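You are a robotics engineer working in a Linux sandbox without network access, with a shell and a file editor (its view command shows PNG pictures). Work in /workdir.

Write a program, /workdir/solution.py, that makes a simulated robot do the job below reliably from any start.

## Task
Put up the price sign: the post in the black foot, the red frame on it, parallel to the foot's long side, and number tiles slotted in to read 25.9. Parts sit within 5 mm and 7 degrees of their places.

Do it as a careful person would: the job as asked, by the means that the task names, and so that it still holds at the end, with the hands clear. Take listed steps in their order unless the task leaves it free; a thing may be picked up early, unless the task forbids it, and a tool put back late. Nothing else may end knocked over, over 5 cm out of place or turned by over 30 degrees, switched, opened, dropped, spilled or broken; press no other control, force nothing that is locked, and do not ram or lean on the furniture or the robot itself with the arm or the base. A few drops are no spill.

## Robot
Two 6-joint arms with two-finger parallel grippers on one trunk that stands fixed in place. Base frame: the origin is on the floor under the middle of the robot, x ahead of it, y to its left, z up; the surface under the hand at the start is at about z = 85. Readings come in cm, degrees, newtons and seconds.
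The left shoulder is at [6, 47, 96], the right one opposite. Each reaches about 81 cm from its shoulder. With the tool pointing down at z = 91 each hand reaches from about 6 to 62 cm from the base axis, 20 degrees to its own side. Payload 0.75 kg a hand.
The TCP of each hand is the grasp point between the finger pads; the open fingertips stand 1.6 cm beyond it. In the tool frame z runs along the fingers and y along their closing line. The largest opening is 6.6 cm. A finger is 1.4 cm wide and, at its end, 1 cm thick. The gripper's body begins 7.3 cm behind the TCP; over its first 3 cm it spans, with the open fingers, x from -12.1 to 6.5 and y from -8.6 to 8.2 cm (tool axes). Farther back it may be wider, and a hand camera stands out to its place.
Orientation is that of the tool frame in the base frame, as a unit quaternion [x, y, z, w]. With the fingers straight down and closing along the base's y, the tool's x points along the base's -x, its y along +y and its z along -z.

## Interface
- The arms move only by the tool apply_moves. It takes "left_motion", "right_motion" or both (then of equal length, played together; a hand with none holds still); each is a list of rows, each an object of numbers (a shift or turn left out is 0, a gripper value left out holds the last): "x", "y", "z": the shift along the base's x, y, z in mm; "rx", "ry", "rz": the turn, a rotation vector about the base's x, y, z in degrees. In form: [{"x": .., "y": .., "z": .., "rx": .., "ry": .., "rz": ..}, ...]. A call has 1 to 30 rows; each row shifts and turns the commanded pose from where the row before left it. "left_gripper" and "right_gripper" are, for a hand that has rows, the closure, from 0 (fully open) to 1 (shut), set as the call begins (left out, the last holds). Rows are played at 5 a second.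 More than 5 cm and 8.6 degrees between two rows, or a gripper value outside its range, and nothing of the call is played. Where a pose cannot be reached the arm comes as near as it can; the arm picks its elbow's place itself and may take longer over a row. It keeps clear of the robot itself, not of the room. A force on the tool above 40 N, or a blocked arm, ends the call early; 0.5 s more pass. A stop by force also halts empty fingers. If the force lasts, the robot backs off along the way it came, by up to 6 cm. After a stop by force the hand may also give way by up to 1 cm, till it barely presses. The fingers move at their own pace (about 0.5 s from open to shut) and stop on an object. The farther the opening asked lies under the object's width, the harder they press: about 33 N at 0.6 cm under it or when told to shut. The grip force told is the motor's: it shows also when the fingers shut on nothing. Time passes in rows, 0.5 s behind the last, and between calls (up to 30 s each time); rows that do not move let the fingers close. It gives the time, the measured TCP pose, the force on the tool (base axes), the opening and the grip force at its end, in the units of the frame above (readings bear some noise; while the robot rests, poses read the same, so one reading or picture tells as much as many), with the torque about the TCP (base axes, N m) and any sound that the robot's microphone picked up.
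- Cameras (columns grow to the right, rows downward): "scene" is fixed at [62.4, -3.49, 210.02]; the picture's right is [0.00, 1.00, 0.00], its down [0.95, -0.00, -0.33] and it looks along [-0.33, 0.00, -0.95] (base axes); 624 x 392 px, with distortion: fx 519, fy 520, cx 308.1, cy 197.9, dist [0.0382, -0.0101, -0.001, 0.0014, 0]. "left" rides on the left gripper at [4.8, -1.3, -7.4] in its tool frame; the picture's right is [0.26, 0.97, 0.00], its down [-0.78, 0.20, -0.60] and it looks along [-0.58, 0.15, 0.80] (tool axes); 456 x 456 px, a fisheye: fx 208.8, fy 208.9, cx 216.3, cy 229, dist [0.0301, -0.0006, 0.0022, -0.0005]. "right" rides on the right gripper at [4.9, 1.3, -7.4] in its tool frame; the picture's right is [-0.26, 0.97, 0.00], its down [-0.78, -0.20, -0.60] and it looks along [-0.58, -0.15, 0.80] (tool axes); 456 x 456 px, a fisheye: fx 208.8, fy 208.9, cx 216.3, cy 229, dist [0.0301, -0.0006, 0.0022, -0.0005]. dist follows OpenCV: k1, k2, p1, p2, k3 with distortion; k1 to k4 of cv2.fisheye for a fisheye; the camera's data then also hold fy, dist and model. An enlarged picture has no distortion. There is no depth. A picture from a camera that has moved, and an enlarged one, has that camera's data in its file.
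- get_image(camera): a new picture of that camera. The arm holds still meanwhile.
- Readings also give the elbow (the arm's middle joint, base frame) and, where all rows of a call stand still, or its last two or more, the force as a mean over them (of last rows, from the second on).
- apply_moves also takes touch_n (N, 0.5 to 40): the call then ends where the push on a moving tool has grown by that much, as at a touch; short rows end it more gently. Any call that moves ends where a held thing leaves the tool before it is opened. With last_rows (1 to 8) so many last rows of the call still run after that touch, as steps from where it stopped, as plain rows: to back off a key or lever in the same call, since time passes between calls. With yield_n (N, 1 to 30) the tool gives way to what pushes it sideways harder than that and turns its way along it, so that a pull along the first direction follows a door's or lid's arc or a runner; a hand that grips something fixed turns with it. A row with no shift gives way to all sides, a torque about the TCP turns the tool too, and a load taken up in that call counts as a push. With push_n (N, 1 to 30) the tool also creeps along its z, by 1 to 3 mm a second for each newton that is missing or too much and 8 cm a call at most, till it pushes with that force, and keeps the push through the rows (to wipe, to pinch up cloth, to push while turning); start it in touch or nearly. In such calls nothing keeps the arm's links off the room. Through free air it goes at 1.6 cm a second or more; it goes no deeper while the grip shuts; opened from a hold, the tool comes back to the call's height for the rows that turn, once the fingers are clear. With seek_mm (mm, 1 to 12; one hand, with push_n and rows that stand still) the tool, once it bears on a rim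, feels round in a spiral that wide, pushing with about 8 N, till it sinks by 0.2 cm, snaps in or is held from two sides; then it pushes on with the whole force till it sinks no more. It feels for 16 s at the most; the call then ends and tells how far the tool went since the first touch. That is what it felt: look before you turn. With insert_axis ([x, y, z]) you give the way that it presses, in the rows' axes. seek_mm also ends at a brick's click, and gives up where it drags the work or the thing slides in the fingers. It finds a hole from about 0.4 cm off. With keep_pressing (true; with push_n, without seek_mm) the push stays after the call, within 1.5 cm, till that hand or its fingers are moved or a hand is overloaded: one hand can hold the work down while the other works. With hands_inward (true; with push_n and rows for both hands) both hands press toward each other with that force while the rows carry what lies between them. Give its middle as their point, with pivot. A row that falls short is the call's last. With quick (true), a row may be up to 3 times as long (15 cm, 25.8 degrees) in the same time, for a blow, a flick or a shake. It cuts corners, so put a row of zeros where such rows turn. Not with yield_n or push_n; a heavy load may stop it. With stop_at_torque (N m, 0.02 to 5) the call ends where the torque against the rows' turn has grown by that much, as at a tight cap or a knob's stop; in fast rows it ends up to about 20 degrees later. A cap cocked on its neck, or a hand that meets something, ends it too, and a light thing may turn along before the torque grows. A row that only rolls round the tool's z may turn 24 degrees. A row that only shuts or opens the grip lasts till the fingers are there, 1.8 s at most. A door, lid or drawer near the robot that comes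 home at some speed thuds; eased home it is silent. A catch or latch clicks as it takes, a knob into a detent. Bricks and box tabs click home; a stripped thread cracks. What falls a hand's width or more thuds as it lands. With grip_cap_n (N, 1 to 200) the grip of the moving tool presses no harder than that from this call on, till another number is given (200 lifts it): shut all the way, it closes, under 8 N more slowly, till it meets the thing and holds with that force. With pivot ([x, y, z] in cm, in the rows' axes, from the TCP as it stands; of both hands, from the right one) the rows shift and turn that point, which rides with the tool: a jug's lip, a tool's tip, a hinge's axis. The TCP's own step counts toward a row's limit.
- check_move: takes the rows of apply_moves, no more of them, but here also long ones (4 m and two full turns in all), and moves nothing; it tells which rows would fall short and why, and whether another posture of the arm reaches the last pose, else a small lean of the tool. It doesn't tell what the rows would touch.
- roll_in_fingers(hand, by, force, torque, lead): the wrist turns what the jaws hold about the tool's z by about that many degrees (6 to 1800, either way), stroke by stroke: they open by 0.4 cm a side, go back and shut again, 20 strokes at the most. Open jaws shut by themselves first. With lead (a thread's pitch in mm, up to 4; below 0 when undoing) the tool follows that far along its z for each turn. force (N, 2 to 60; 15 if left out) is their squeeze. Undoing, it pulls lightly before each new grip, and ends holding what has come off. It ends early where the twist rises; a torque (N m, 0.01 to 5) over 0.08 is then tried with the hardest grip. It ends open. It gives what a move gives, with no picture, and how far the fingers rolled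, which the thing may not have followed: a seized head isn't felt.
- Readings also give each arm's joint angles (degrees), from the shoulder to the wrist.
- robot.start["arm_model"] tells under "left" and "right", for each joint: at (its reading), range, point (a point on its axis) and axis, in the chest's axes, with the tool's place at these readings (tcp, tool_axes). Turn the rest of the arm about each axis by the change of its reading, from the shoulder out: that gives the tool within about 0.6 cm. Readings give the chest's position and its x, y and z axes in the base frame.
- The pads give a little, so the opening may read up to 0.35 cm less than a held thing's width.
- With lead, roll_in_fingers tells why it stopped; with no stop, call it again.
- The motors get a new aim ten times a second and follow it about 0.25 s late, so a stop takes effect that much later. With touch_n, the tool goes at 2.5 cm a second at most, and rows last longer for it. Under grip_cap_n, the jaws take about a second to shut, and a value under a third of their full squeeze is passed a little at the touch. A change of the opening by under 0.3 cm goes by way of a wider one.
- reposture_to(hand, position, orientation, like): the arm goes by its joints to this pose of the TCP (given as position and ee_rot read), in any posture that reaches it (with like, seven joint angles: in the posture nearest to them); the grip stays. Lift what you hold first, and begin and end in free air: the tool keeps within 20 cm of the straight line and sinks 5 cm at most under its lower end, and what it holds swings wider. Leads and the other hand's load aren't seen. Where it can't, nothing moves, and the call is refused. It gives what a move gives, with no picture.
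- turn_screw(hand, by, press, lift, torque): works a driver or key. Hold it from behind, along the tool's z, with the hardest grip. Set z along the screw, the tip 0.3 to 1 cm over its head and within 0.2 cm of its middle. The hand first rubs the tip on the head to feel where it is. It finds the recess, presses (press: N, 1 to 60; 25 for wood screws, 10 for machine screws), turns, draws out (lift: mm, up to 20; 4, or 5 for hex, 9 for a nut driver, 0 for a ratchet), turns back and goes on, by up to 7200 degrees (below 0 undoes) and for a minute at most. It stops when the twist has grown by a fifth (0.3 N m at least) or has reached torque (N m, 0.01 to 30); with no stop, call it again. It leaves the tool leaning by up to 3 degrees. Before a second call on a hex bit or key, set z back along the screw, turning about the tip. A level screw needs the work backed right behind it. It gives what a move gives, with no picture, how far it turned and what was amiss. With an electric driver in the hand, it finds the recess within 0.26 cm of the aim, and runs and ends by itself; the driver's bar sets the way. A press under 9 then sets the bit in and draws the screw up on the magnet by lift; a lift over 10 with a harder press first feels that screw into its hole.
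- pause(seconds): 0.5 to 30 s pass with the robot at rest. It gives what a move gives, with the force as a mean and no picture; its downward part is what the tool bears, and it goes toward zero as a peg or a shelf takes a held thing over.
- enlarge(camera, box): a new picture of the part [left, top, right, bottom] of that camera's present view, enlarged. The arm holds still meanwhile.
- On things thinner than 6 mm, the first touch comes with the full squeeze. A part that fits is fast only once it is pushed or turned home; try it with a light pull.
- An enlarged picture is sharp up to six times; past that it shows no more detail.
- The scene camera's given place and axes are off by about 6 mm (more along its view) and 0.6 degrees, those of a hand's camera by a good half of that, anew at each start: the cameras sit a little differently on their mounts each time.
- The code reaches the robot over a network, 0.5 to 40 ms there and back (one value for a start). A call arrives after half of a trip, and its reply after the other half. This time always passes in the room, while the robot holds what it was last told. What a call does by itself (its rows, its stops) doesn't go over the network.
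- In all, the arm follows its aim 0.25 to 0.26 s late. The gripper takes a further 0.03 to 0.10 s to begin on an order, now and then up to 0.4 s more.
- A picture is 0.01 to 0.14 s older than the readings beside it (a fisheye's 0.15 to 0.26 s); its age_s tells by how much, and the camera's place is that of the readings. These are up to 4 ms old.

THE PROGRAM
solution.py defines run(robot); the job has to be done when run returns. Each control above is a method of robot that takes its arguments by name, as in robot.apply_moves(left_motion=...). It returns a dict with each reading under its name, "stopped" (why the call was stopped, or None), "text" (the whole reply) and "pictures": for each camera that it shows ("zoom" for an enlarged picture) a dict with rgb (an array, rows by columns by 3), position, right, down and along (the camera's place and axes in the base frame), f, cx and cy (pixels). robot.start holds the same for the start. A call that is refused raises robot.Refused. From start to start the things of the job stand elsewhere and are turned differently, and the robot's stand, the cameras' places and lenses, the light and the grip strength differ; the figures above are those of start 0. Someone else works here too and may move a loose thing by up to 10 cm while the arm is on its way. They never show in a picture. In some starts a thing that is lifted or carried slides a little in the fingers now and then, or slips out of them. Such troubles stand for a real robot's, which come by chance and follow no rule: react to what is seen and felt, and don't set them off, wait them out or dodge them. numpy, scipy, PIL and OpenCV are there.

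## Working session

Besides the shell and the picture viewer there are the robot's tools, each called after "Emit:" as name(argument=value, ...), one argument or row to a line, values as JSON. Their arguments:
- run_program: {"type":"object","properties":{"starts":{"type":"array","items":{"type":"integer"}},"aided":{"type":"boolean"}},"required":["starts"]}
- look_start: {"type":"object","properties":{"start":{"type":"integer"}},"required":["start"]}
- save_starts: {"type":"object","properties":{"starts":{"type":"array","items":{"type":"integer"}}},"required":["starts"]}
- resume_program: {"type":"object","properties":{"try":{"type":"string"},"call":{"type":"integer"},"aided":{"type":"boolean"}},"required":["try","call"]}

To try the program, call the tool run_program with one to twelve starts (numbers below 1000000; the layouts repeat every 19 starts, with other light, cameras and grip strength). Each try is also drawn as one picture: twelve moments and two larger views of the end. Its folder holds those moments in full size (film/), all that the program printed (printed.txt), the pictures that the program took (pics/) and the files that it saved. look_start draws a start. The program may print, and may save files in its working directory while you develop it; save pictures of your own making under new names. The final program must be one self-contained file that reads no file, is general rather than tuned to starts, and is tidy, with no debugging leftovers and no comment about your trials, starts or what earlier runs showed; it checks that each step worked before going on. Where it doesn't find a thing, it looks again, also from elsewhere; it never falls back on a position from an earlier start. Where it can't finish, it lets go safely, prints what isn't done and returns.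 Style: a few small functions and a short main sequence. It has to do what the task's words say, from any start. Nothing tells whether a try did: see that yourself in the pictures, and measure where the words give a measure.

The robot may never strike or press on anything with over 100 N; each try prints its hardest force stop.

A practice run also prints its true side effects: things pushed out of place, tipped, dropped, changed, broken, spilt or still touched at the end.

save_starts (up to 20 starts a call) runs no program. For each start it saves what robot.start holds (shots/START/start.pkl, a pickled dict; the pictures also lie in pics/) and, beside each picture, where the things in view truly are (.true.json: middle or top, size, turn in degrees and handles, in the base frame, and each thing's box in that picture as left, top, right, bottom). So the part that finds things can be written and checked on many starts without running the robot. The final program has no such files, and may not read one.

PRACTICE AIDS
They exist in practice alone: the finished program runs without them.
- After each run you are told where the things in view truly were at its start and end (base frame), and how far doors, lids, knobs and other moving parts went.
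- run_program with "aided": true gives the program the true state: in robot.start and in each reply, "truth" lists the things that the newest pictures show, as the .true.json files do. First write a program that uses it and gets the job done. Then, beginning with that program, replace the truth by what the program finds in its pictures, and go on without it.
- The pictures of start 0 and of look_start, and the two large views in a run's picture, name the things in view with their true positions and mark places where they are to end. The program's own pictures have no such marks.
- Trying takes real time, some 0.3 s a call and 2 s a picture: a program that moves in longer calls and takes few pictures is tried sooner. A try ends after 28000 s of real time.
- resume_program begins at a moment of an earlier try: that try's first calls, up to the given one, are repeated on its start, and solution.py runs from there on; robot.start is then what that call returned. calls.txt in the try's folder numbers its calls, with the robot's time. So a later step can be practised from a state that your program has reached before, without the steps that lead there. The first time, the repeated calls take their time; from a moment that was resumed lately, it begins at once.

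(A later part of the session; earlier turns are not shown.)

View /workdir/tmp/ends.jpg

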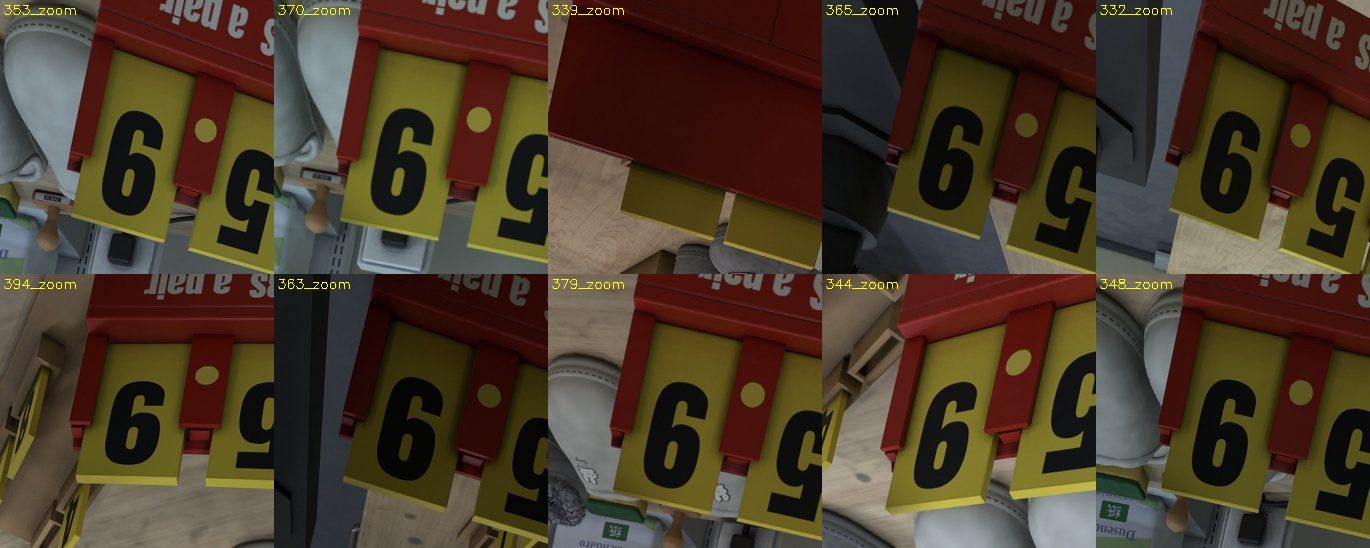

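View /workdir/runs/053_start405/film.png

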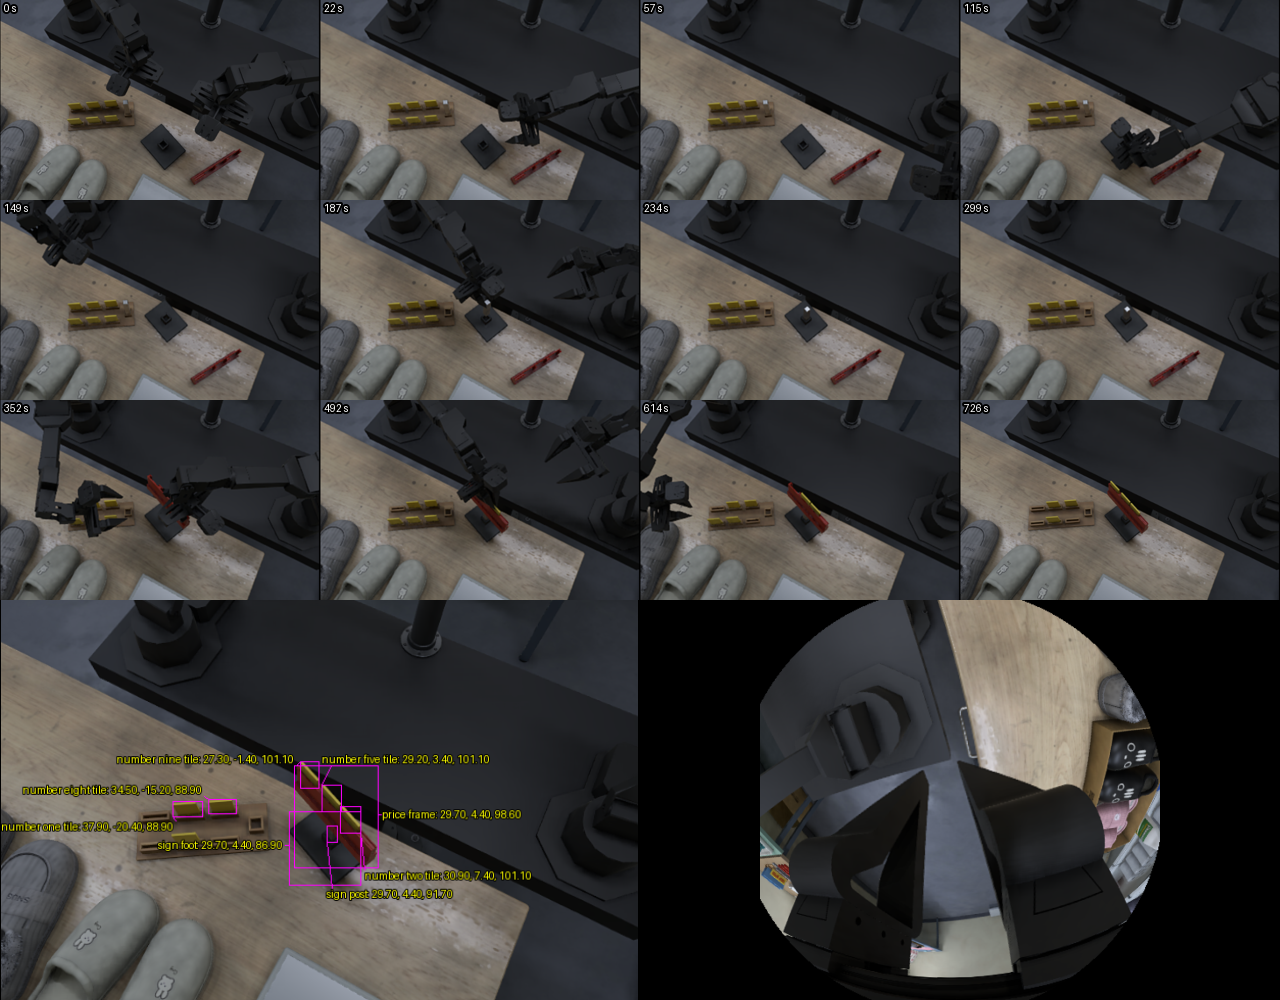

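```bash
cd /workdir && cat runs/053_start405/printed.txt; echo ----; cat runs/053_start403/printed.txt; echo ----; cat runs/053_start401/printed.txt; echo; grep -n -i "left the tool" runs/053_start405/calls.txt | head; wc -l runs/053_start405/calls.txt
```

```text
Setback: the left arm stopped: stopped in row 1 (left hand): the held thing left the tool; the commanded pose is now the measured one
----
Setback: the foot is not where it was
----
Setback: the foot is not where it was

355 runs/053_start405/calls.txt
```

```bash
cd /workdir && head -5 runs/053_start405/calls.txt | cut -c1-250; grep -n -i "stop\|left the" runs/053_start405/calls.txt | cut -c1-250 | head; awk 'NR>=20 && NR<=175' runs/053_start405/calls.txt | cut -c1-130
```

```text
1 4.6 s apply_moves
2 10.0 s apply_moves
3 10.0 s get_image
4 11.0 s enlarge
5 12.1 s enlarge
20 41.0 s enlarge
21 42.2 s pause
22 42.2 s get_image
23 42.6 s enlarge
24 49.3 s apply_moves
25 50.6 s apply_moves
26 57.2 s apply_moves
27 60.6 s apply_moves
28 61.6 s pause
29 61.6 s get_image
30 61.8 s enlarge
31 68.7 s apply_moves
32 72.0 s apply_moves
33 73.2 s apply_moves
34 79.6 s apply_moves
35 80.6 s pause
36 80.7 s get_image
37 81.8 s enlarge
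38 88.3 s apply_moves
39 92.9 s apply_moves
40 99.6 s apply_moves
41 102.3 s apply_moves
42 103.3 s pause
43 103.3 s get_image
44 103.5 s enlarge
45 108.2 s apply_moves
46 109.2 s pause
47 109.2 s get_image
48 109.6 s enlarge
49 113.7 s apply_moves
50 115.1 s apply_moves
51 121.0 s apply_moves
52 123.4 s apply_moves
53 124.5 s apply_moves
54 125.8 s apply_moves
55 128.8 s apply_moves
56 135.5 s apply_moves
57 138.7 s apply_moves
58 138.7 s get_image
59 138.7 s enlarge
60 139.8 s enlarge
61 140.0 s enlarge
62 141.7 s apply_moves
63 148.5 s apply_moves
64 151.5 s apply_moves
65 152.5 s pause
66 152.5 s get_image
67 152.7 s enlarge
68 157.4 s apply_moves
69 158.4 s pause
70 158.4 s get_image
71 158.6 s enlarge
72 162.9 s apply_moves
73 164.2 s apply_moves
74 168.4 s apply_moves
75 175.0 s apply_moves
76 176.3 s apply_moves
77 177.8 s apply_moves
78 184.4 s apply_moves
79 185.2 s apply_moves
80 186.2 s pause
81 187.2 s pause
82 188.2 s pause
83 188.3 s get_image
84 188.4 s get_image
85 188.8 s enlarge
86 188.8 s enlarge
87 193.3 s apply_moves
88 194.3 s pause
89 195.4 s pause
90 196.4 s pause
91 197.4 s pause
92 197.4 s get_image
93 197.6 s get_image
94 197.9 s enlarge
95 198.0 s enlarge
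96 200.0 s apply_moves
97 203.9 s apply_moves
98 206.1 s apply_moves
99 208.2 s apply_moves
100 210.4 s apply_moves
101 211.9 s apply_moves
102 213.1 s apply_moves
103 214.6 s apply_moves
104 217.5 s apply_moves
105 218.6 s pause
106 219.6 s pause
107 219.6 s get_image
108 219.8 s enlarge
109 226.8 s apply_moves
110 227.6 s apply_moves
111 234.3 s apply_moves
112 235.0 s apply_moves
113 236.4 s apply_moves
114 242.2 s apply_moves
115 243.2 s pause
116 243.2 s get_image
117 244.2 s enlarge
118 249.0 s apply_moves
119 250.5 s apply_moves
120 254.4 s apply_moves
121 255.5 s pause
122 255.5 s get_image
123 255.7 s enlarge
124 259.8 s apply_moves
125 261.1 s apply_moves
126 265.2 s apply_moves
127 266.1 s apply_moves
128 267.1 s pause
129 268.1 s pause
130 269.2 s apply_moves
131 270.3 s pause
132 271.3 s pause
133 272.6 s apply_moves
134 278.6 s apply_moves
135 278.6 s get_image
136 278.7 s enlarge
137 280.9 s enlarge
138 281.9 s enlarge
139 283.7 s apply_moves
140 290.1 s apply_moves
141 291.1 s pause
142 291.2 s get_image
143 299.3 s apply_moves
144 299.3 s get_image
145 299.4 s enlarge
146 301.2 s apply_moves
147 307.1 s apply_moves
148 308.1 s pause
149 308.1 s get_image
150 309.3 s enlarge
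151 314.1 s apply_moves
152 315.1 s pause
153 316.1 s pause
154 316.2 s get_image
155 316.3 s enlarge
156 317.8 s apply_moves
157 321.8 s apply_moves
158 323.1 s apply_moves
159 327.3 s apply_moves
160 333.9 s apply_moves
161 337.7 s apply_moves
162 339.3 s apply_moves
163 345.9 s apply_moves
164 349.3 s apply_moves
165 350.3 s pause
166 351.3 s pause
167 352.4 s pause
168 352.4 s get_image
169 353.3 s get_image
170 353.9 s enlarge
171 353.9 s enlarge
172 355.9 s apply_moves
173 359.9 s apply_moves
174 360.9 s pause
175 361.9 s pause
```

```bash
cd /workdir && wc -l src/*.py && cat src/[p-y]_*.py | head -700
```

```text
  149 src/a_geometry.py
   67 src/b_parts.py
  241 src/c_vision.py
  284 src/d_arm.py
   91 src/e_find.py
  204 src/f_bench.py
  220 src/g_plan.py
  288 src/h_job.py
 1544 totalcat: 'src/[p-y]_*.py': No such file or directory
```

```bash
cd /workdir && cat src/h_job.py src/g_plan.py
```

```text
# ---------------------------------------------------------------- the steps

TRIES = 6
NUDGES = 1.3 * np.array([(0, 0), (0, 1), (0, -1), (1, 0), (-1, 0)])


def get_bearings(bench):
    """Let each arm learn its camera's place and its own errors from a first look at the foot."""
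    for arm in bench.arms:
        go_and_see(bench, [arm], bench.foot.world[:3, 3], [bearing((bench.foot.world - arm.shoulder)[:3, 3])], [30])
        calibrate(arm)
        look(bench, arm, bench.foot, corners_of([bench.foot], 2))
        park(arm)


def read_tiles(bench):
    """Find the tiles that bear the price's digits; tiles that show none are taken to face the other way."""
    holder = bench.holder
    try:
        arm = go_and_see(bench, bench.arms, apply(holder.world, [1.9, 0, 5]), [yaw_of(holder.world) + 90], [35])
        picture = look(bench, arm, holder, corners_of(bench.tiles, 1))
        scores = np.array([[resemblance(picture, tile, digit) for tile in bench.tiles] for digit in PRICE])
        if scores.max(axis=1).min() < 0.75 or len(set(scores.argmax(axis=1))) < len(PRICE):
            raise Trouble("the digits cannot be read")
    except Trouble:
        holder.pose = turned_round(holder) if bench.setbacks % 2 else holder.pose
        raise
    bench.digits = [bench.tiles[index] for index in scores.argmax(axis=1)]
    park(arm)


def find_front(bench):
    """Tell the frame's front, which bears the yellow currency sign, from its back."""
    frame = bench.frame
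    yaw, found = yaw_of(frame.world), frame.pose
    arm = go_and_see(bench, bench.arms, apply(frame.world, [0, 0, 4]), [yaw + 90, yaw - 90], [35, 45])
    for frame.pose in (found, turned_round(frame)):
        front_seen = apply(inverse(frame.world), arm.camera.world[:3, 3])[1] < 0
        with contextlib.suppress(Trouble):
            if shows_yen(look(bench, arm, frame, corners_of([frame], 1)), frame) == front_seen:
                return park(arm)
    frame.pose = found
    raise Trouble("the frame's front is not made out")


def take_hold(bench, arm, part, grasp):
    """Come down on a part, looking twice on the way, and grip it."""
    park(bench.other(arm))
    arm.width = width_of(part, grasp)
    arm.set_opening(arm.width + 2.2)
    focus = around((part.world @ grasp)[:3, 3] - [0, 0, 2], 4.5)
    arm.travel(shift(z=4) @ part.world @ grasp @ shift(z=-8))
    look(bench, arm, part.root, focus)
    arm.come_down(shift(z=3.5) @ part.world @ grasp, within=0.5)
    expected = arm.hand.pose
    look(bench, arm, part.root, focus)
    if misfit(arm.hand.pose, expected) > 0.6 + 0.3 * bench.setbacks:
        arm.hand.pose = expected
        raise Trouble(f"the {part.root.name} has moved")
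    arm.come_down(shift(z=0.8 * lies(part)) @ part.world @ grasp, rise=3)
    if lies(part):
        arm.sink((arm.hand.world - part.world @ grasp)[2, 3])
    arm.set_opening(0)
    if not arm.grips_well():
        arm.set_opening(arm.width + 2.2)
        raise Trouble(f"the fingers missed the {part.name}")
    arm.grip.pose = arm.grip.home = in_plane(inverse(arm.hand.world) @ part.world @ grasp)
    arm.held, part.parent, part.pose, part.home = part, arm.grip, inverse(grasp), None


def release(arm, seat):
    """Let go of the held part on its seat and draw the fingers off it."""
    part, arm.held = arm.held, None
    arm.set_opening(arm.width + (1.5 if seat.parent else 3))
    seat.take(part)
    if abs(arm.hand.world[2, 1]) > 0.5:
        arm.follow([arm.hand.world @ shift(z=-0.5 * step) for step in range(1, 8)])
    arm.lift(4.5)


def hand_for(arm, pose):
    """The pose of the hand that brings what it holds to the given pose."""
    return pose @ inverse(arm.held.world) @ arm.hand.world


def press_home(arm, seat):
    """Lower the held part till something stops it; tell how far above the seat it is."""
    return arm.sink((arm.held.world - seat.world)[2, 3])


def line_up(bench, arm, seat):
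    """Bring the held part close over its seat, till a look bears out where it is thought to be."""
    for _ in range(3):
        if not arm.grips_well():
            raise Trouble(f"the {arm.held.name} has slipped")
        arm.come_down(hand_for(arm, seat.above(1.2)), rise=2, within=0.25)
        expected = inverse(seat.world) @ arm.held.world
        look_at_load(bench, arm, seat)
        if misfit(inverse(seat.world) @ arm.held.world, expected) < 3 * seat.slack:
            break


def insert(bench, arm, seat):
    """Put the held part into its seat while the other hand's camera watches from the side."""
    tallest = corners_of(bench.on(*bench.standing()))[:, 2].max()
    arm.carry(hand_for(arm, seat.above(3.5)), height=min(tallest + 3.5, TRAVEL_HEIGHT))
    heading = bearing(arm.hand.world[:3, :3] @ [-0.3, 0, 1])
    go_and_see(bench, [bench.other(arm)], seat.above(1)[:3, 3], [heading + 90, heading - 90], [50, 60, 40])
    look_at_load(bench, arm, seat)
    for nudge in NUDGES:
        line_up(bench, arm, seat)
        arm.come_down(hand_for(arm, seat.above(0.45) @ shift(*nudge * seat.slack)), rise=2, within=seat.slack)
        if press_home(arm, seat) < 0.4 * seat.depth:
            return release(arm, seat)
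        arm.lift((seat.above(2) - arm.held.world)[2, 3])
    raise Trouble(f"the {arm.held.name} does not go in")


def set_down(arm, seat):
    """Lower the held part onto its seat by feel alone."""
    arm.travel(hand_for(arm, seat.above(3)))
    arm.come_down(hand_for(arm, seat.above(1)), within=0.3)
    press_home(arm, seat)
    release(arm, seat)


def drag(arm, seat):
    """Slide the held part over the bench, bearing some of its weight; a second pull makes up for the arm's give."""
    lead = arm.aims - arm.joints
    try:
        for count, height in ((24, 0.4), (6, 0.0)):
            arm.follow([hand_for(arm, shift(z=height) @ between(arm.held.world, seat.world, share))
                        for share in np.linspace(0, 1, count)])
        arm.play([arm.joints + lead])
    finally:
        release(arm, seat)


def is_seated(bench, arm, part):
    """Whether the arm's camera shows the part on its seat; if it stands proud, it keeps the pose that is seen."""
    try:
        picture = look(bench, arm, part.root, corners_of([part], 1.5))
    except Trouble:
        return False
    seated = agreement([picture], [part], bench.bodies)
    share = best_fit([picture], [part], {part: [0.1, 0.1, 1.5, 1, 0.5, 1]}, bench.bodies, tries=3)
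    if (part.pose - part.home)[2, 3] < 0.45 or share < seated + 0.02:
        part.pose = part.home
    return max(seated, share) > 0.72


def deliver(bench, arm, seat):
    """Bring the held part to the seat, and see that it is there."""
    part = arm.held
    if part is bench.foot:
        return drag(arm, seat)
    if seat.parent is None:
        return set_down(arm, seat)
    insert(bench, arm, seat)
    if not (is_seated(bench, bench.other(arm), part) and part.pose is part.home):
        part.parent = NOWHERE
        raise Trouble(f"the {part.name} is not seen in its place")
    park(bench.other(arm))


def transfer(bench, part, seats):
    """Take a part up and bring it to one of the seats."""
    _, arm, grasp, seat = choose_grasp(bench, part, seats, most_effort(bench, spare=0.2))
    bench.errand = seats, Seat(part.parent, part.pose, 1.8 * bool(part.parent), 0.15)
    take_hold(bench, arm, part, grasp)
    if part is not bench.foot:
        arm.lift(7.5)
    deliver(bench, arm, seat)


def arrange(bench):
    """Move parts on the bench, with a new plan after each move, till the arms can build the sign."""
    for _ in range(TRIES):
        moves = plan_sign(bench)
        if not moves:
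            return
        part, place = moves[0]
        transfer(bench, part, [Seat(None, place)])
        survey(bench)
    raise Trouble("the sign is still out of reach")


def add_part(bench):
    """Put the next part into the sign, once the parts stand so that the arms can finish it."""
    if bench.on(bench.frame) == [bench.frame] and rehearse(bench, [], most_effort(bench, spare=0.2)) == np.inf:
        bench.frame.home = None
    if lies(bench.post) and rehearse(bench, [], most_effort(bench)) == np.inf:
        bench.post.pose = bench.post.pose @ shift(z=11) @ turn(y=180)  # either end goes into the foot
    if not bench.in_place(bench.frame):
        arrange(bench)
    if part := next_part(bench):
        transfer(bench, part, seats_of(bench, part))


def track_down(bench, part):
    """Find a lost part: where it was going, where it came from, or anywhere on the bench."""
    seats, source = bench.errand
    try:
        for seat in (seats[0], source):
            if seat.parent:
                seat.take(part)
                yaw = yaw_of(seat.world)
                arm = go_and_see(bench, bench.arms, seat.above(1)[:3, 3], [yaw + 90, yaw - 90], [50, 40])
                seated = is_seated(bench, arm, part)
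                park(arm)
                if seated:
                    part.home = part.home if part.pose is part.home else None
                    return
        if part.shape not in LYING:
            raise Trouble(f"the {part.name} is lost")
        part.parent, part.pose, part.home = None, source.world, None
        bench.fallen.add(part)
        search(bench, bench.scene.whole(), [part])
    except Trouble:
        part.parent = NOWHERE
        raise


def recover(bench):
    """After a setback: see how things stand, and free the hands, onward if the grasp still suits, else back."""
    for arm in sorted(bench.arms, key=lambda arm: bool(arm.held)):
        arm.rest()
        if arm.held and arm.opening < 0.08:
            arm.held.parent, arm.held = NOWHERE, None
        if arm.held and not arm.grips_well():
            set_down(arm, bench.errand[1])
        if not arm.held:
            arm.set_opening(max(arm.opening, 2))
        park(arm)
    survey(bench)
    for part in bench.on(NOWHERE):
        track_down(bench, part)
    for arm in bench.arms:
        if arm.held:
            seats, source = bench.errand
            grasp = inverse(arm.held.world) @ arm.hand.world
            seats = [seat for seat in seats if bench.setbacks % 3 and seat.parent
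                     and arm.strain(seat.above(2) @ grasp) < 1.1 and fits(bench, arm.held, seat.world, grasp)]
            deliver(bench, arm, min(seats, key=lambda seat: arm.strain(seat.world @ grasp), default=source))


def persist(bench, step):
    """Take a step; if it does not work, recover and take it again."""
    for bench.setbacks in range(TRIES):
        try:
            if bench.setbacks:
                recover(bench)
            return step(bench)
        except Trouble as trouble:
            print("Setback:", trouble)
    raise Trouble("too many setbacks")


def withdraw(bench):
    """Put back what a hand still holds, bring both hands aside, and say what is not done."""
    for arm in bench.arms:
        with contextlib.suppress(Trouble):
            if arm.held:
                set_down(arm, bench.errand[1])
        with contextlib.suppress(Trouble):
            if arm.held:
                press_home(arm, bench.errand[1])
                release(arm, bench.errand[1])
            park(arm)
    placed = [bench.in_place(part) for part in (bench.post, bench.frame, *bench.digits)]
    for name, done in itertools.zip_longest(["post", "frame", *(f"tile {digit}" for digit in PRICE)], placed):
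        if not done:
            print(f"Not done: the {name} is not in its place")


def run(robot):
    bench = Bench(robot)
    try:
        for step in (survey, get_bearings, find_front, read_tiles):
            persist(bench, step)
        while next_part(bench):
            persist(bench, add_part)
    except (Trouble, robot.Refused) as trouble:
        print("Giving up:", trouble)
    finally:
        withdraw(bench)


# ---------------------------------------------------------------- choosing grasps, viewpoints and the foot's place

def pinches(spots, tilts):
    """Hand poses, in a part's axes, whose pads meet at the spots (x, z, heading)."""
    return np.array([shift(x, 0, z) @ tool(heading, tilt) @ shift(-0.3, 0, -0.9)
                     for x, z, heading in spots for tilt in tilts])


def pinches_from_above(shape, spots):
    """Hand poses for a part that lies on either face, at spots (x, z, heading) in the axes of its resting pose."""
    poses = inverse(LYING[shape]) @ pinches(spots, range(-20, 55, 10))
    return np.vstack([poses, turn(z=180) @ poses])


SIDES = (0, 90, 180, 270)
EASY, TOO_HARD = 0.3, 1.3
WIDTHS = {FOOT: (2.7, 2.7, 0), POST: (1.6, 1.6, 0), FRAME: (0, 1.15, 3), TILE: (0, 0.4, 0)}  # gripped along x, y, z
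GRASPS = {FOOT: pinches([(0, 2.8, heading) for heading in SIDES], range(0, 50, 5)),
          POST: pinches([(0, 9.0, heading) for heading in SIDES], range(20, 65, 5)),
          FRAME: pinches([(x, 5.3, heading) for x in (-7.1, -1.1, 3.66, 8.2) for heading in (0, 180)], range(0, 75, 5)),
          TILE: pinches([(-0.6, 5.7, 0), (0.6, 5.7, 180)], range(10, 55, 5))}
RESCUES = {POST: pinches_from_above(POST, [(x, 1.5, heading) for x in (-4.6, -3, 3, 4.6) for heading in (0, 180)]),
           FRAME: pinches_from_above(FRAME, [(x, 2.5, heading) for x in (-3.3, 3.3) for heading in (0, 180)])}


def width_of(part, grasp):
    return np.abs(grasp[:3, 1]) @ WIDTHS[part.shape]


class Seat(Body):
    """Where a part belongs; it goes in by depth if it is lined up within slack."""

    def __init__(self, parent, pose, depth=0.0, slack=0.3):
        super().__init__("seat", None, parent, pose)
        self.depth, self.slack = depth, slack

    def above(self, height):
        return shift(z=height) @ self.world @ shift(z=self.depth)

    def take(self, part):
        part.parent, part.pose, part.home = self.parent, self.pose, self.pose if self.parent else None


def seats_of(bench, part):
    """The seats that would do for a part: the post fits four ways round."""
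    if part is bench.post:
        return [Seat(bench.foot, shift(z=1.2) @ turn(z=side), 2.6, 0.2) for side in SIDES]
    if part is bench.frame:
        return [Seat(bench.post, turn(z=bench.facing - yaw_of(bench.post.pose)) @ shift(z=8.65), 2.35, 0.1)]
    return [Seat(bench.frame, shift(SLOTS[bench.digits.index(part)], 0, 3), 4.7, 0.1)]


def next_part(bench):
    """The post, the frame, then the tiles from the far end, so that the hand need not reach over one."""
    def nearness(tile):
        arm = min(bench.arms, key=lambda arm: np.linalg.norm((arm.shoulder - bench.holder.world)[:3, 3]))
        return -np.linalg.norm((arm.shoulder - seats_of(bench, tile)[0].world)[:3, 3])

    order = [bench.post, bench.frame, *sorted(bench.digits, key=nearness)]
    return next((part for part in order if not bench.in_place(part)), None)


def hand_at(pose, opening):
    palm = Body("hand", PALM, pose=pose)
    return [palm] + [Body("finger", FINGER, palm, finger) for finger in finger_poses(opening)]


def fits(bench, part, pose, grasp):
    """Whether there is room for a hand that holds the part at that pose."""
    palm, *fingers = hand_at(pose @ grasp, width_of(part, grasp) + 1.5)
    others = [other for other in bench.parts if not other.rides_on([part])]
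    x, _, z = corners_of([palm]).T
    return ((z > BENCH + np.clip(7 + x - bench.bare[1][0], 2.5, 10)).all()
            and all(gap_between(palm, other) > 0.35 for other in [Body("part", part.shape, pose=pose), *others])
            and all(gap_between(finger, other) > 0.05 for finger in fingers for other in others))


def efforts(bench, part, grasps, seat):
    """For each arm and grasp, how hard it is to take the part up and to bring it to the seat."""
    stations = np.array([part.world, shift(z=4) @ part.world, seat.world, seat.above(2)])
    poses = stations[:, None] @ grasps
    downward = -poses[..., 2, 2]
    off_middle = np.linalg.norm(grasps[:, :3, 3] - [0, 0, 5.5], axis=1)
    price = 0.003 * np.abs(np.degrees(np.arccos(downward[0].clip(-1, 1))) - 30) + 0.015 * off_middle
    strains = np.array([arm.strain(poses.reshape(-1, 4, 4)).reshape(downward.shape).max(axis=0) for arm in bench.arms])
    return np.where(downward.min(axis=0) > -0.1, strains ** 4 + price, np.inf)


def most_effort(bench, spare=0.0):
    """The greatest effort to take on; it rises once the post pins the foot, and after setbacks."""
    return TOO_HARD + spare + 0.2 * (bench.post.root is bench.foot) + 0.1 * bench.setbacks


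def choose_grasp(bench, part, seats, limit):
    """The easiest way to bring a part to a seat with room for the hand: its effort, arm, grasp and seat."""
    grasps = (RESCUES if lies(part) else GRASPS)[part.shape]
    if lies(part):
        grasps = grasps[grasps[:, 1, 2] * part.world[2, 1] < 0]
    table = np.array([efforts(bench, part, grasps, seat) for seat in seats])
    order = np.argsort(table + bench.whims(table.shape), axis=None)
    for seat, arm, grasp in zip(*np.unravel_index(order[table.flat[order] <= limit], table.shape)):
        if all(fits(bench, part, pose, grasps[grasp]) for pose in (part.world, seats[seat].world)):
            return table[seat, arm, grasp], bench.arms[arm], grasps[grasp], seats[seat]
    raise Trouble(f"no hand can bring the {part.name} to its place")


def between(start, end, share):
    """A pose on the way from one place on the bench to another."""
    return shift(*(share * (end - start)[:3, 3])) @ start @ turn(z=share * yaw_of(inverse(start) @ end))


def has_room(bench, part, place):
    """Whether the part can stand at the place; the foot, which is too heavy to lift, has to slide there."""
    way = [between(part.pose, place, share) for share in (0.25, 0.5, 0.75) if part is bench.foot] + [place]
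    return all(gap_between(Body("ghost", part.shape, pose=pose), other) > (0.8 if part is bench.foot else 2.5)
               for pose in way for other in bench.standing() if other is not part)


def moves_of(bench, part, distances, angles):
    """Moves of a part to places nearby on the bare bench, each with a price, the cheapest first."""
    start, moves = part.root.pose, [(0.0, [])]
    here = shift(*start[:3, 3])
    for distance, angle in itertools.product(distances, sorted({*angles, *np.negative(angles)})):
        long_drag = part is bench.foot and (distance > 4 or abs(angle) > 26)
        price = 0.45 + distance / 70 + abs(angle) / 600 + 0.5 * long_drag
        for heading in np.linspace(0, 360, 2 * distance or int(angle != 0), endpoint=False):
            place = here @ turn(z=heading) @ shift(x=distance) @ turn(z=angle - heading) @ inverse(here) @ start
            corners = apply(place, part.shape.corners)[:, :2]
            overhang = np.maximum(bench.bare[0] - corners.min(axis=0), 0)
            if (overhang < np.ptp(corners, axis=0) / 4 - 0.5).all() and (corners < bench.bare[1] - 1.5).all():
                moves.append((price + 0.2 * overhang.max(), [(part, place)]))
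    return sorted(moves, key=lambda option: option[0])


def rehearse(bench, moves, limit, given=None):
    """The greatest effort in building the sign after some moves on the bench; the given part is taken to be no work.

    A fallen frame may go on the post the wrong way round for the tiles, at a price: it can be turned afterwards.
    """
    before, worst, fallen = poses_of(bench.parts), EASY, lies(bench.frame)
    try:
        if given:
            given.pose = NOWHERE.pose
        for part, place in moves:
            if not has_room(bench, part, place):
                return np.inf
            effort, _, _, seat = choose_grasp(bench, part, [Seat(None, place)], limit)
            worst = max(worst, effort)
            seat.take(part)
        while part := next_part(bench):
            seats = seats_of(bench, part)
            effort, _, _, seat = (0, None, None, seats[0]) if part is given else choose_grasp(bench, part, seats, limit)
            worst = max(worst, effort)
            seat.take(part)
        return worst
    except Trouble:
        return max(worst, limit) + 1 if fallen and bench.in_place(bench.frame) else np.inf
    finally:
        restore(before)


def step_nearer(bench, foot_moves):
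    """For when no one move will do: the move that slides the foot nearest to the robot."""
    def distance(pose):
        return np.linalg.norm(pose[:2, 3])

    options = [(distance(place) + 2 * price + 20 * bench.whims(None), place) for price, move in foot_moves
               for foot, place in move if distance(place) < distance(foot.pose) - 1.5]
    for _, place in sorted(options, key=lambda option: option[0]):
        with contextlib.suppress(Trouble):
            if has_room(bench, bench.foot, place) and choose_grasp(bench, bench.foot, [Seat(None, place)], TOO_HARD):
                return [(bench.foot, place)]
    raise Trouble("the arms cannot reach the parts")


def plan_sign(bench):
    """Choose the sign's facing, and the moves of the foot and of a loose part after which the arms reach best."""
    foot, loose = bench.foot, bench.post if lies(bench.post) else bench.frame
    foot_moves = moves_of(bench, foot, () if bench.post.root is foot else range(0, 13, 2), (0, 13, 26, 45, 65, 85))
    loose_moves = moves_of(bench, loose, (0, 12) if loose.root is loose else (13, 19), range(0, 181, 30))
    least, best, limit = 4.0, None, most_effort(bench)
    for (price, foot_move), bench.facing in itertools.product(foot_moves, (0, 180)):
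        bound = price + EASY < least and rehearse(bench, foot_move, min(least - price, limit), given=loose)
        for extra, loose_move in loose_moves if bound else ():
            if price + extra + bound >= least:
                break
            cost = price + extra + rehearse(bench, loose_move + foot_move, min(least - price - extra, limit))
            if cost < least:
                least, best = cost, (bench.facing, loose_move + foot_move)
    bench.facing, moves = best or (0, step_nearer(bench, foot_moves))
    return moves


def can_go(bench, arm, goal):
    """Whether the open hand is clear of everything at the goal, and of the other hand on the way there."""
    def keeps_off(pose, bodies, margin):
        return all(gap_between(a, b) > margin for a in hand_at(pose, FULL_OPENING) for b in bodies)

    other = bench.other(arm)
    return (corners_of(hand_at(goal, FULL_OPENING))[:, 2].min() > BENCH + 12
            and keeps_off(goal, bench.parts + other.bodies, 4)
            and all(keeps_off(arm.pose_at(joints, arm.errors), other.bodies + bench.on(other.grip), 2.5)
                    for joints in arm.route(goal)[::-1]))


def go_and_see(bench, arms, point, headings, tilts):
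    """Bring a hand to look at the point, about along one of the headings."""
    options = []
    for heading, aside, tilt, distance in itertools.product(headings, range(-60, 61, 10), tilts, (16, 21, 26)):
        pose = shift(*point) @ tool(heading + aside, tilt) @ shift(z=-distance)
        cost = (aside / 50) ** 2 + distance / 30 + 3 * bench.whims(None)
        options += [(cost + max(arm.strain(pose), 0.5) ** 2, arm, pose) for arm in arms]
    for _, arm, pose in sorted(options, key=lambda option: option[0]):
        if can_go(bench, arm, pose):
            arm.set_opening(FULL_OPENING)
            arm.travel(pose)
            return arm
    raise Trouble("there is no place to look from")
```

```bash
cd /workdir && ls runs/053_start405/pics | sed -n 1,200p | tr '\n' ' '
```

```text
000_left.json 000_left.png 000_right.json 000_right.png 000_scene.json 000_scene.png 004_scene.json 004_scene.png 005_zoom.json 005_zoom.png 006_zoom.json 006_zoom.png 007_zoom.json 007_zoom.png 013_left.json 013_left.png 014_zoom.json 014_zoom.png 016_left.json 016_left.png 017_zoom.json 017_zoom.png 024_right.json 024_right.png 025_zoom.json 025_zoom.png 027_right.json 027_right.png 028_zoom.json 028_zoom.png 036_left.json 036_left.png 037_zoom.json 037_zoom.png 045_right.json 045_right.png 046_zoom.json 046_zoom.png 054_left.json 054_left.png 055_zoom.json 055_zoom.png 059_left.json 059_left.png 060_zoom.json 060_zoom.png 073_scene.json 073_scene.png 074_zoom.json 074_zoom.png 075_zoom.json 075_zoom.png 076_zoom.json 076_zoom.png 082_right.json 082_right.png 083_zoom.json 083_zoom.png 087_right.json 087_right.png 088_zoom.json 088_zoom.png 103_left.json 103_left.png 104_right.json 104_right.png 105_zoom.json 105_zoom.png 106_zoom.json 106_zoom.png 113_left.json 113_left.png 114_right.json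 114_right.png 115_zoom.json 115_zoom.png 116_zoom.json 116_zoom.png 130_left.json 130_left.png 131_zoom.json 131_zoom.png 140_left.json 140_left.png 141_zoom.json 141_zoom.png 147_left.json 147_left.png 148_zoom.json 148_zoom.png 161_scene.json 161_scene.png 162_zoom.json 162_zoom.png 163_zoom.json 163_zoom.png 164_zoom.json 164_zoom.png 168_left.json 168_left.png 171_scene.json 171_scene.png 172_zoom.json 172_zoom.png 176_left.json 176_left.png 177_zoom.json 177_zoom.png 182_left.json 182_left.png 183_zoom.json 183_zoom.png 198_right.json 198_right.png 199_left.json 199_left.png 200_zoom.json 200_zoom.png 201_zoom.json 201_zoom.png 207_right.json 207_right.png 208_left.json 208_left.png 209_zoom.json 209_zoom.png 210_zoom.json 210_zoom.png 224_right.json 224_right.png 225_zoom.json 225_zoom.png 234_right.json 234_right.png 235_zoom.json 235_zoom.png 241_right.json 241_right.png 242_zoom.json 242_zoom.png 254_left.json 254_left.png 255_right.json 255_right.png 256_zoom.json 256_zoom.png 257_zoom.json 257_zoom.png 263_left.json 263_left.png 264_right.json 264_right.png 265_zoom.json 265_zoom.png 266_zoom.json 266_zoom.png 283_left.json 283_left.png 284_zoom.json 284_zoom.png 289_right.json 289_right.png 290_zoom.json 290_zoom.png 294_right.json 294_right.png 295_zoom.json 295_zoom.png 307_left.json 307_left.png 308_right.json 308_right.png 309_zoom.json 309_zoom.png 310_zoom.json 310_zoom.png 316_left.json 316_left.png 317_right.json 317_right.png 318_zoom.json 318_zoom.png 319_zoom.json 319_zoom.png 334_left.json 334_left.png 335_zoom.json 335_zoom.png 341_right.json 341_right.png 342_zoom.json 342_zoom.png 348_right.json 348_right.png 349_zoom.json 349_zoom.png 362_left.json 362_left.png 363_right.json 363_right.png 
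```

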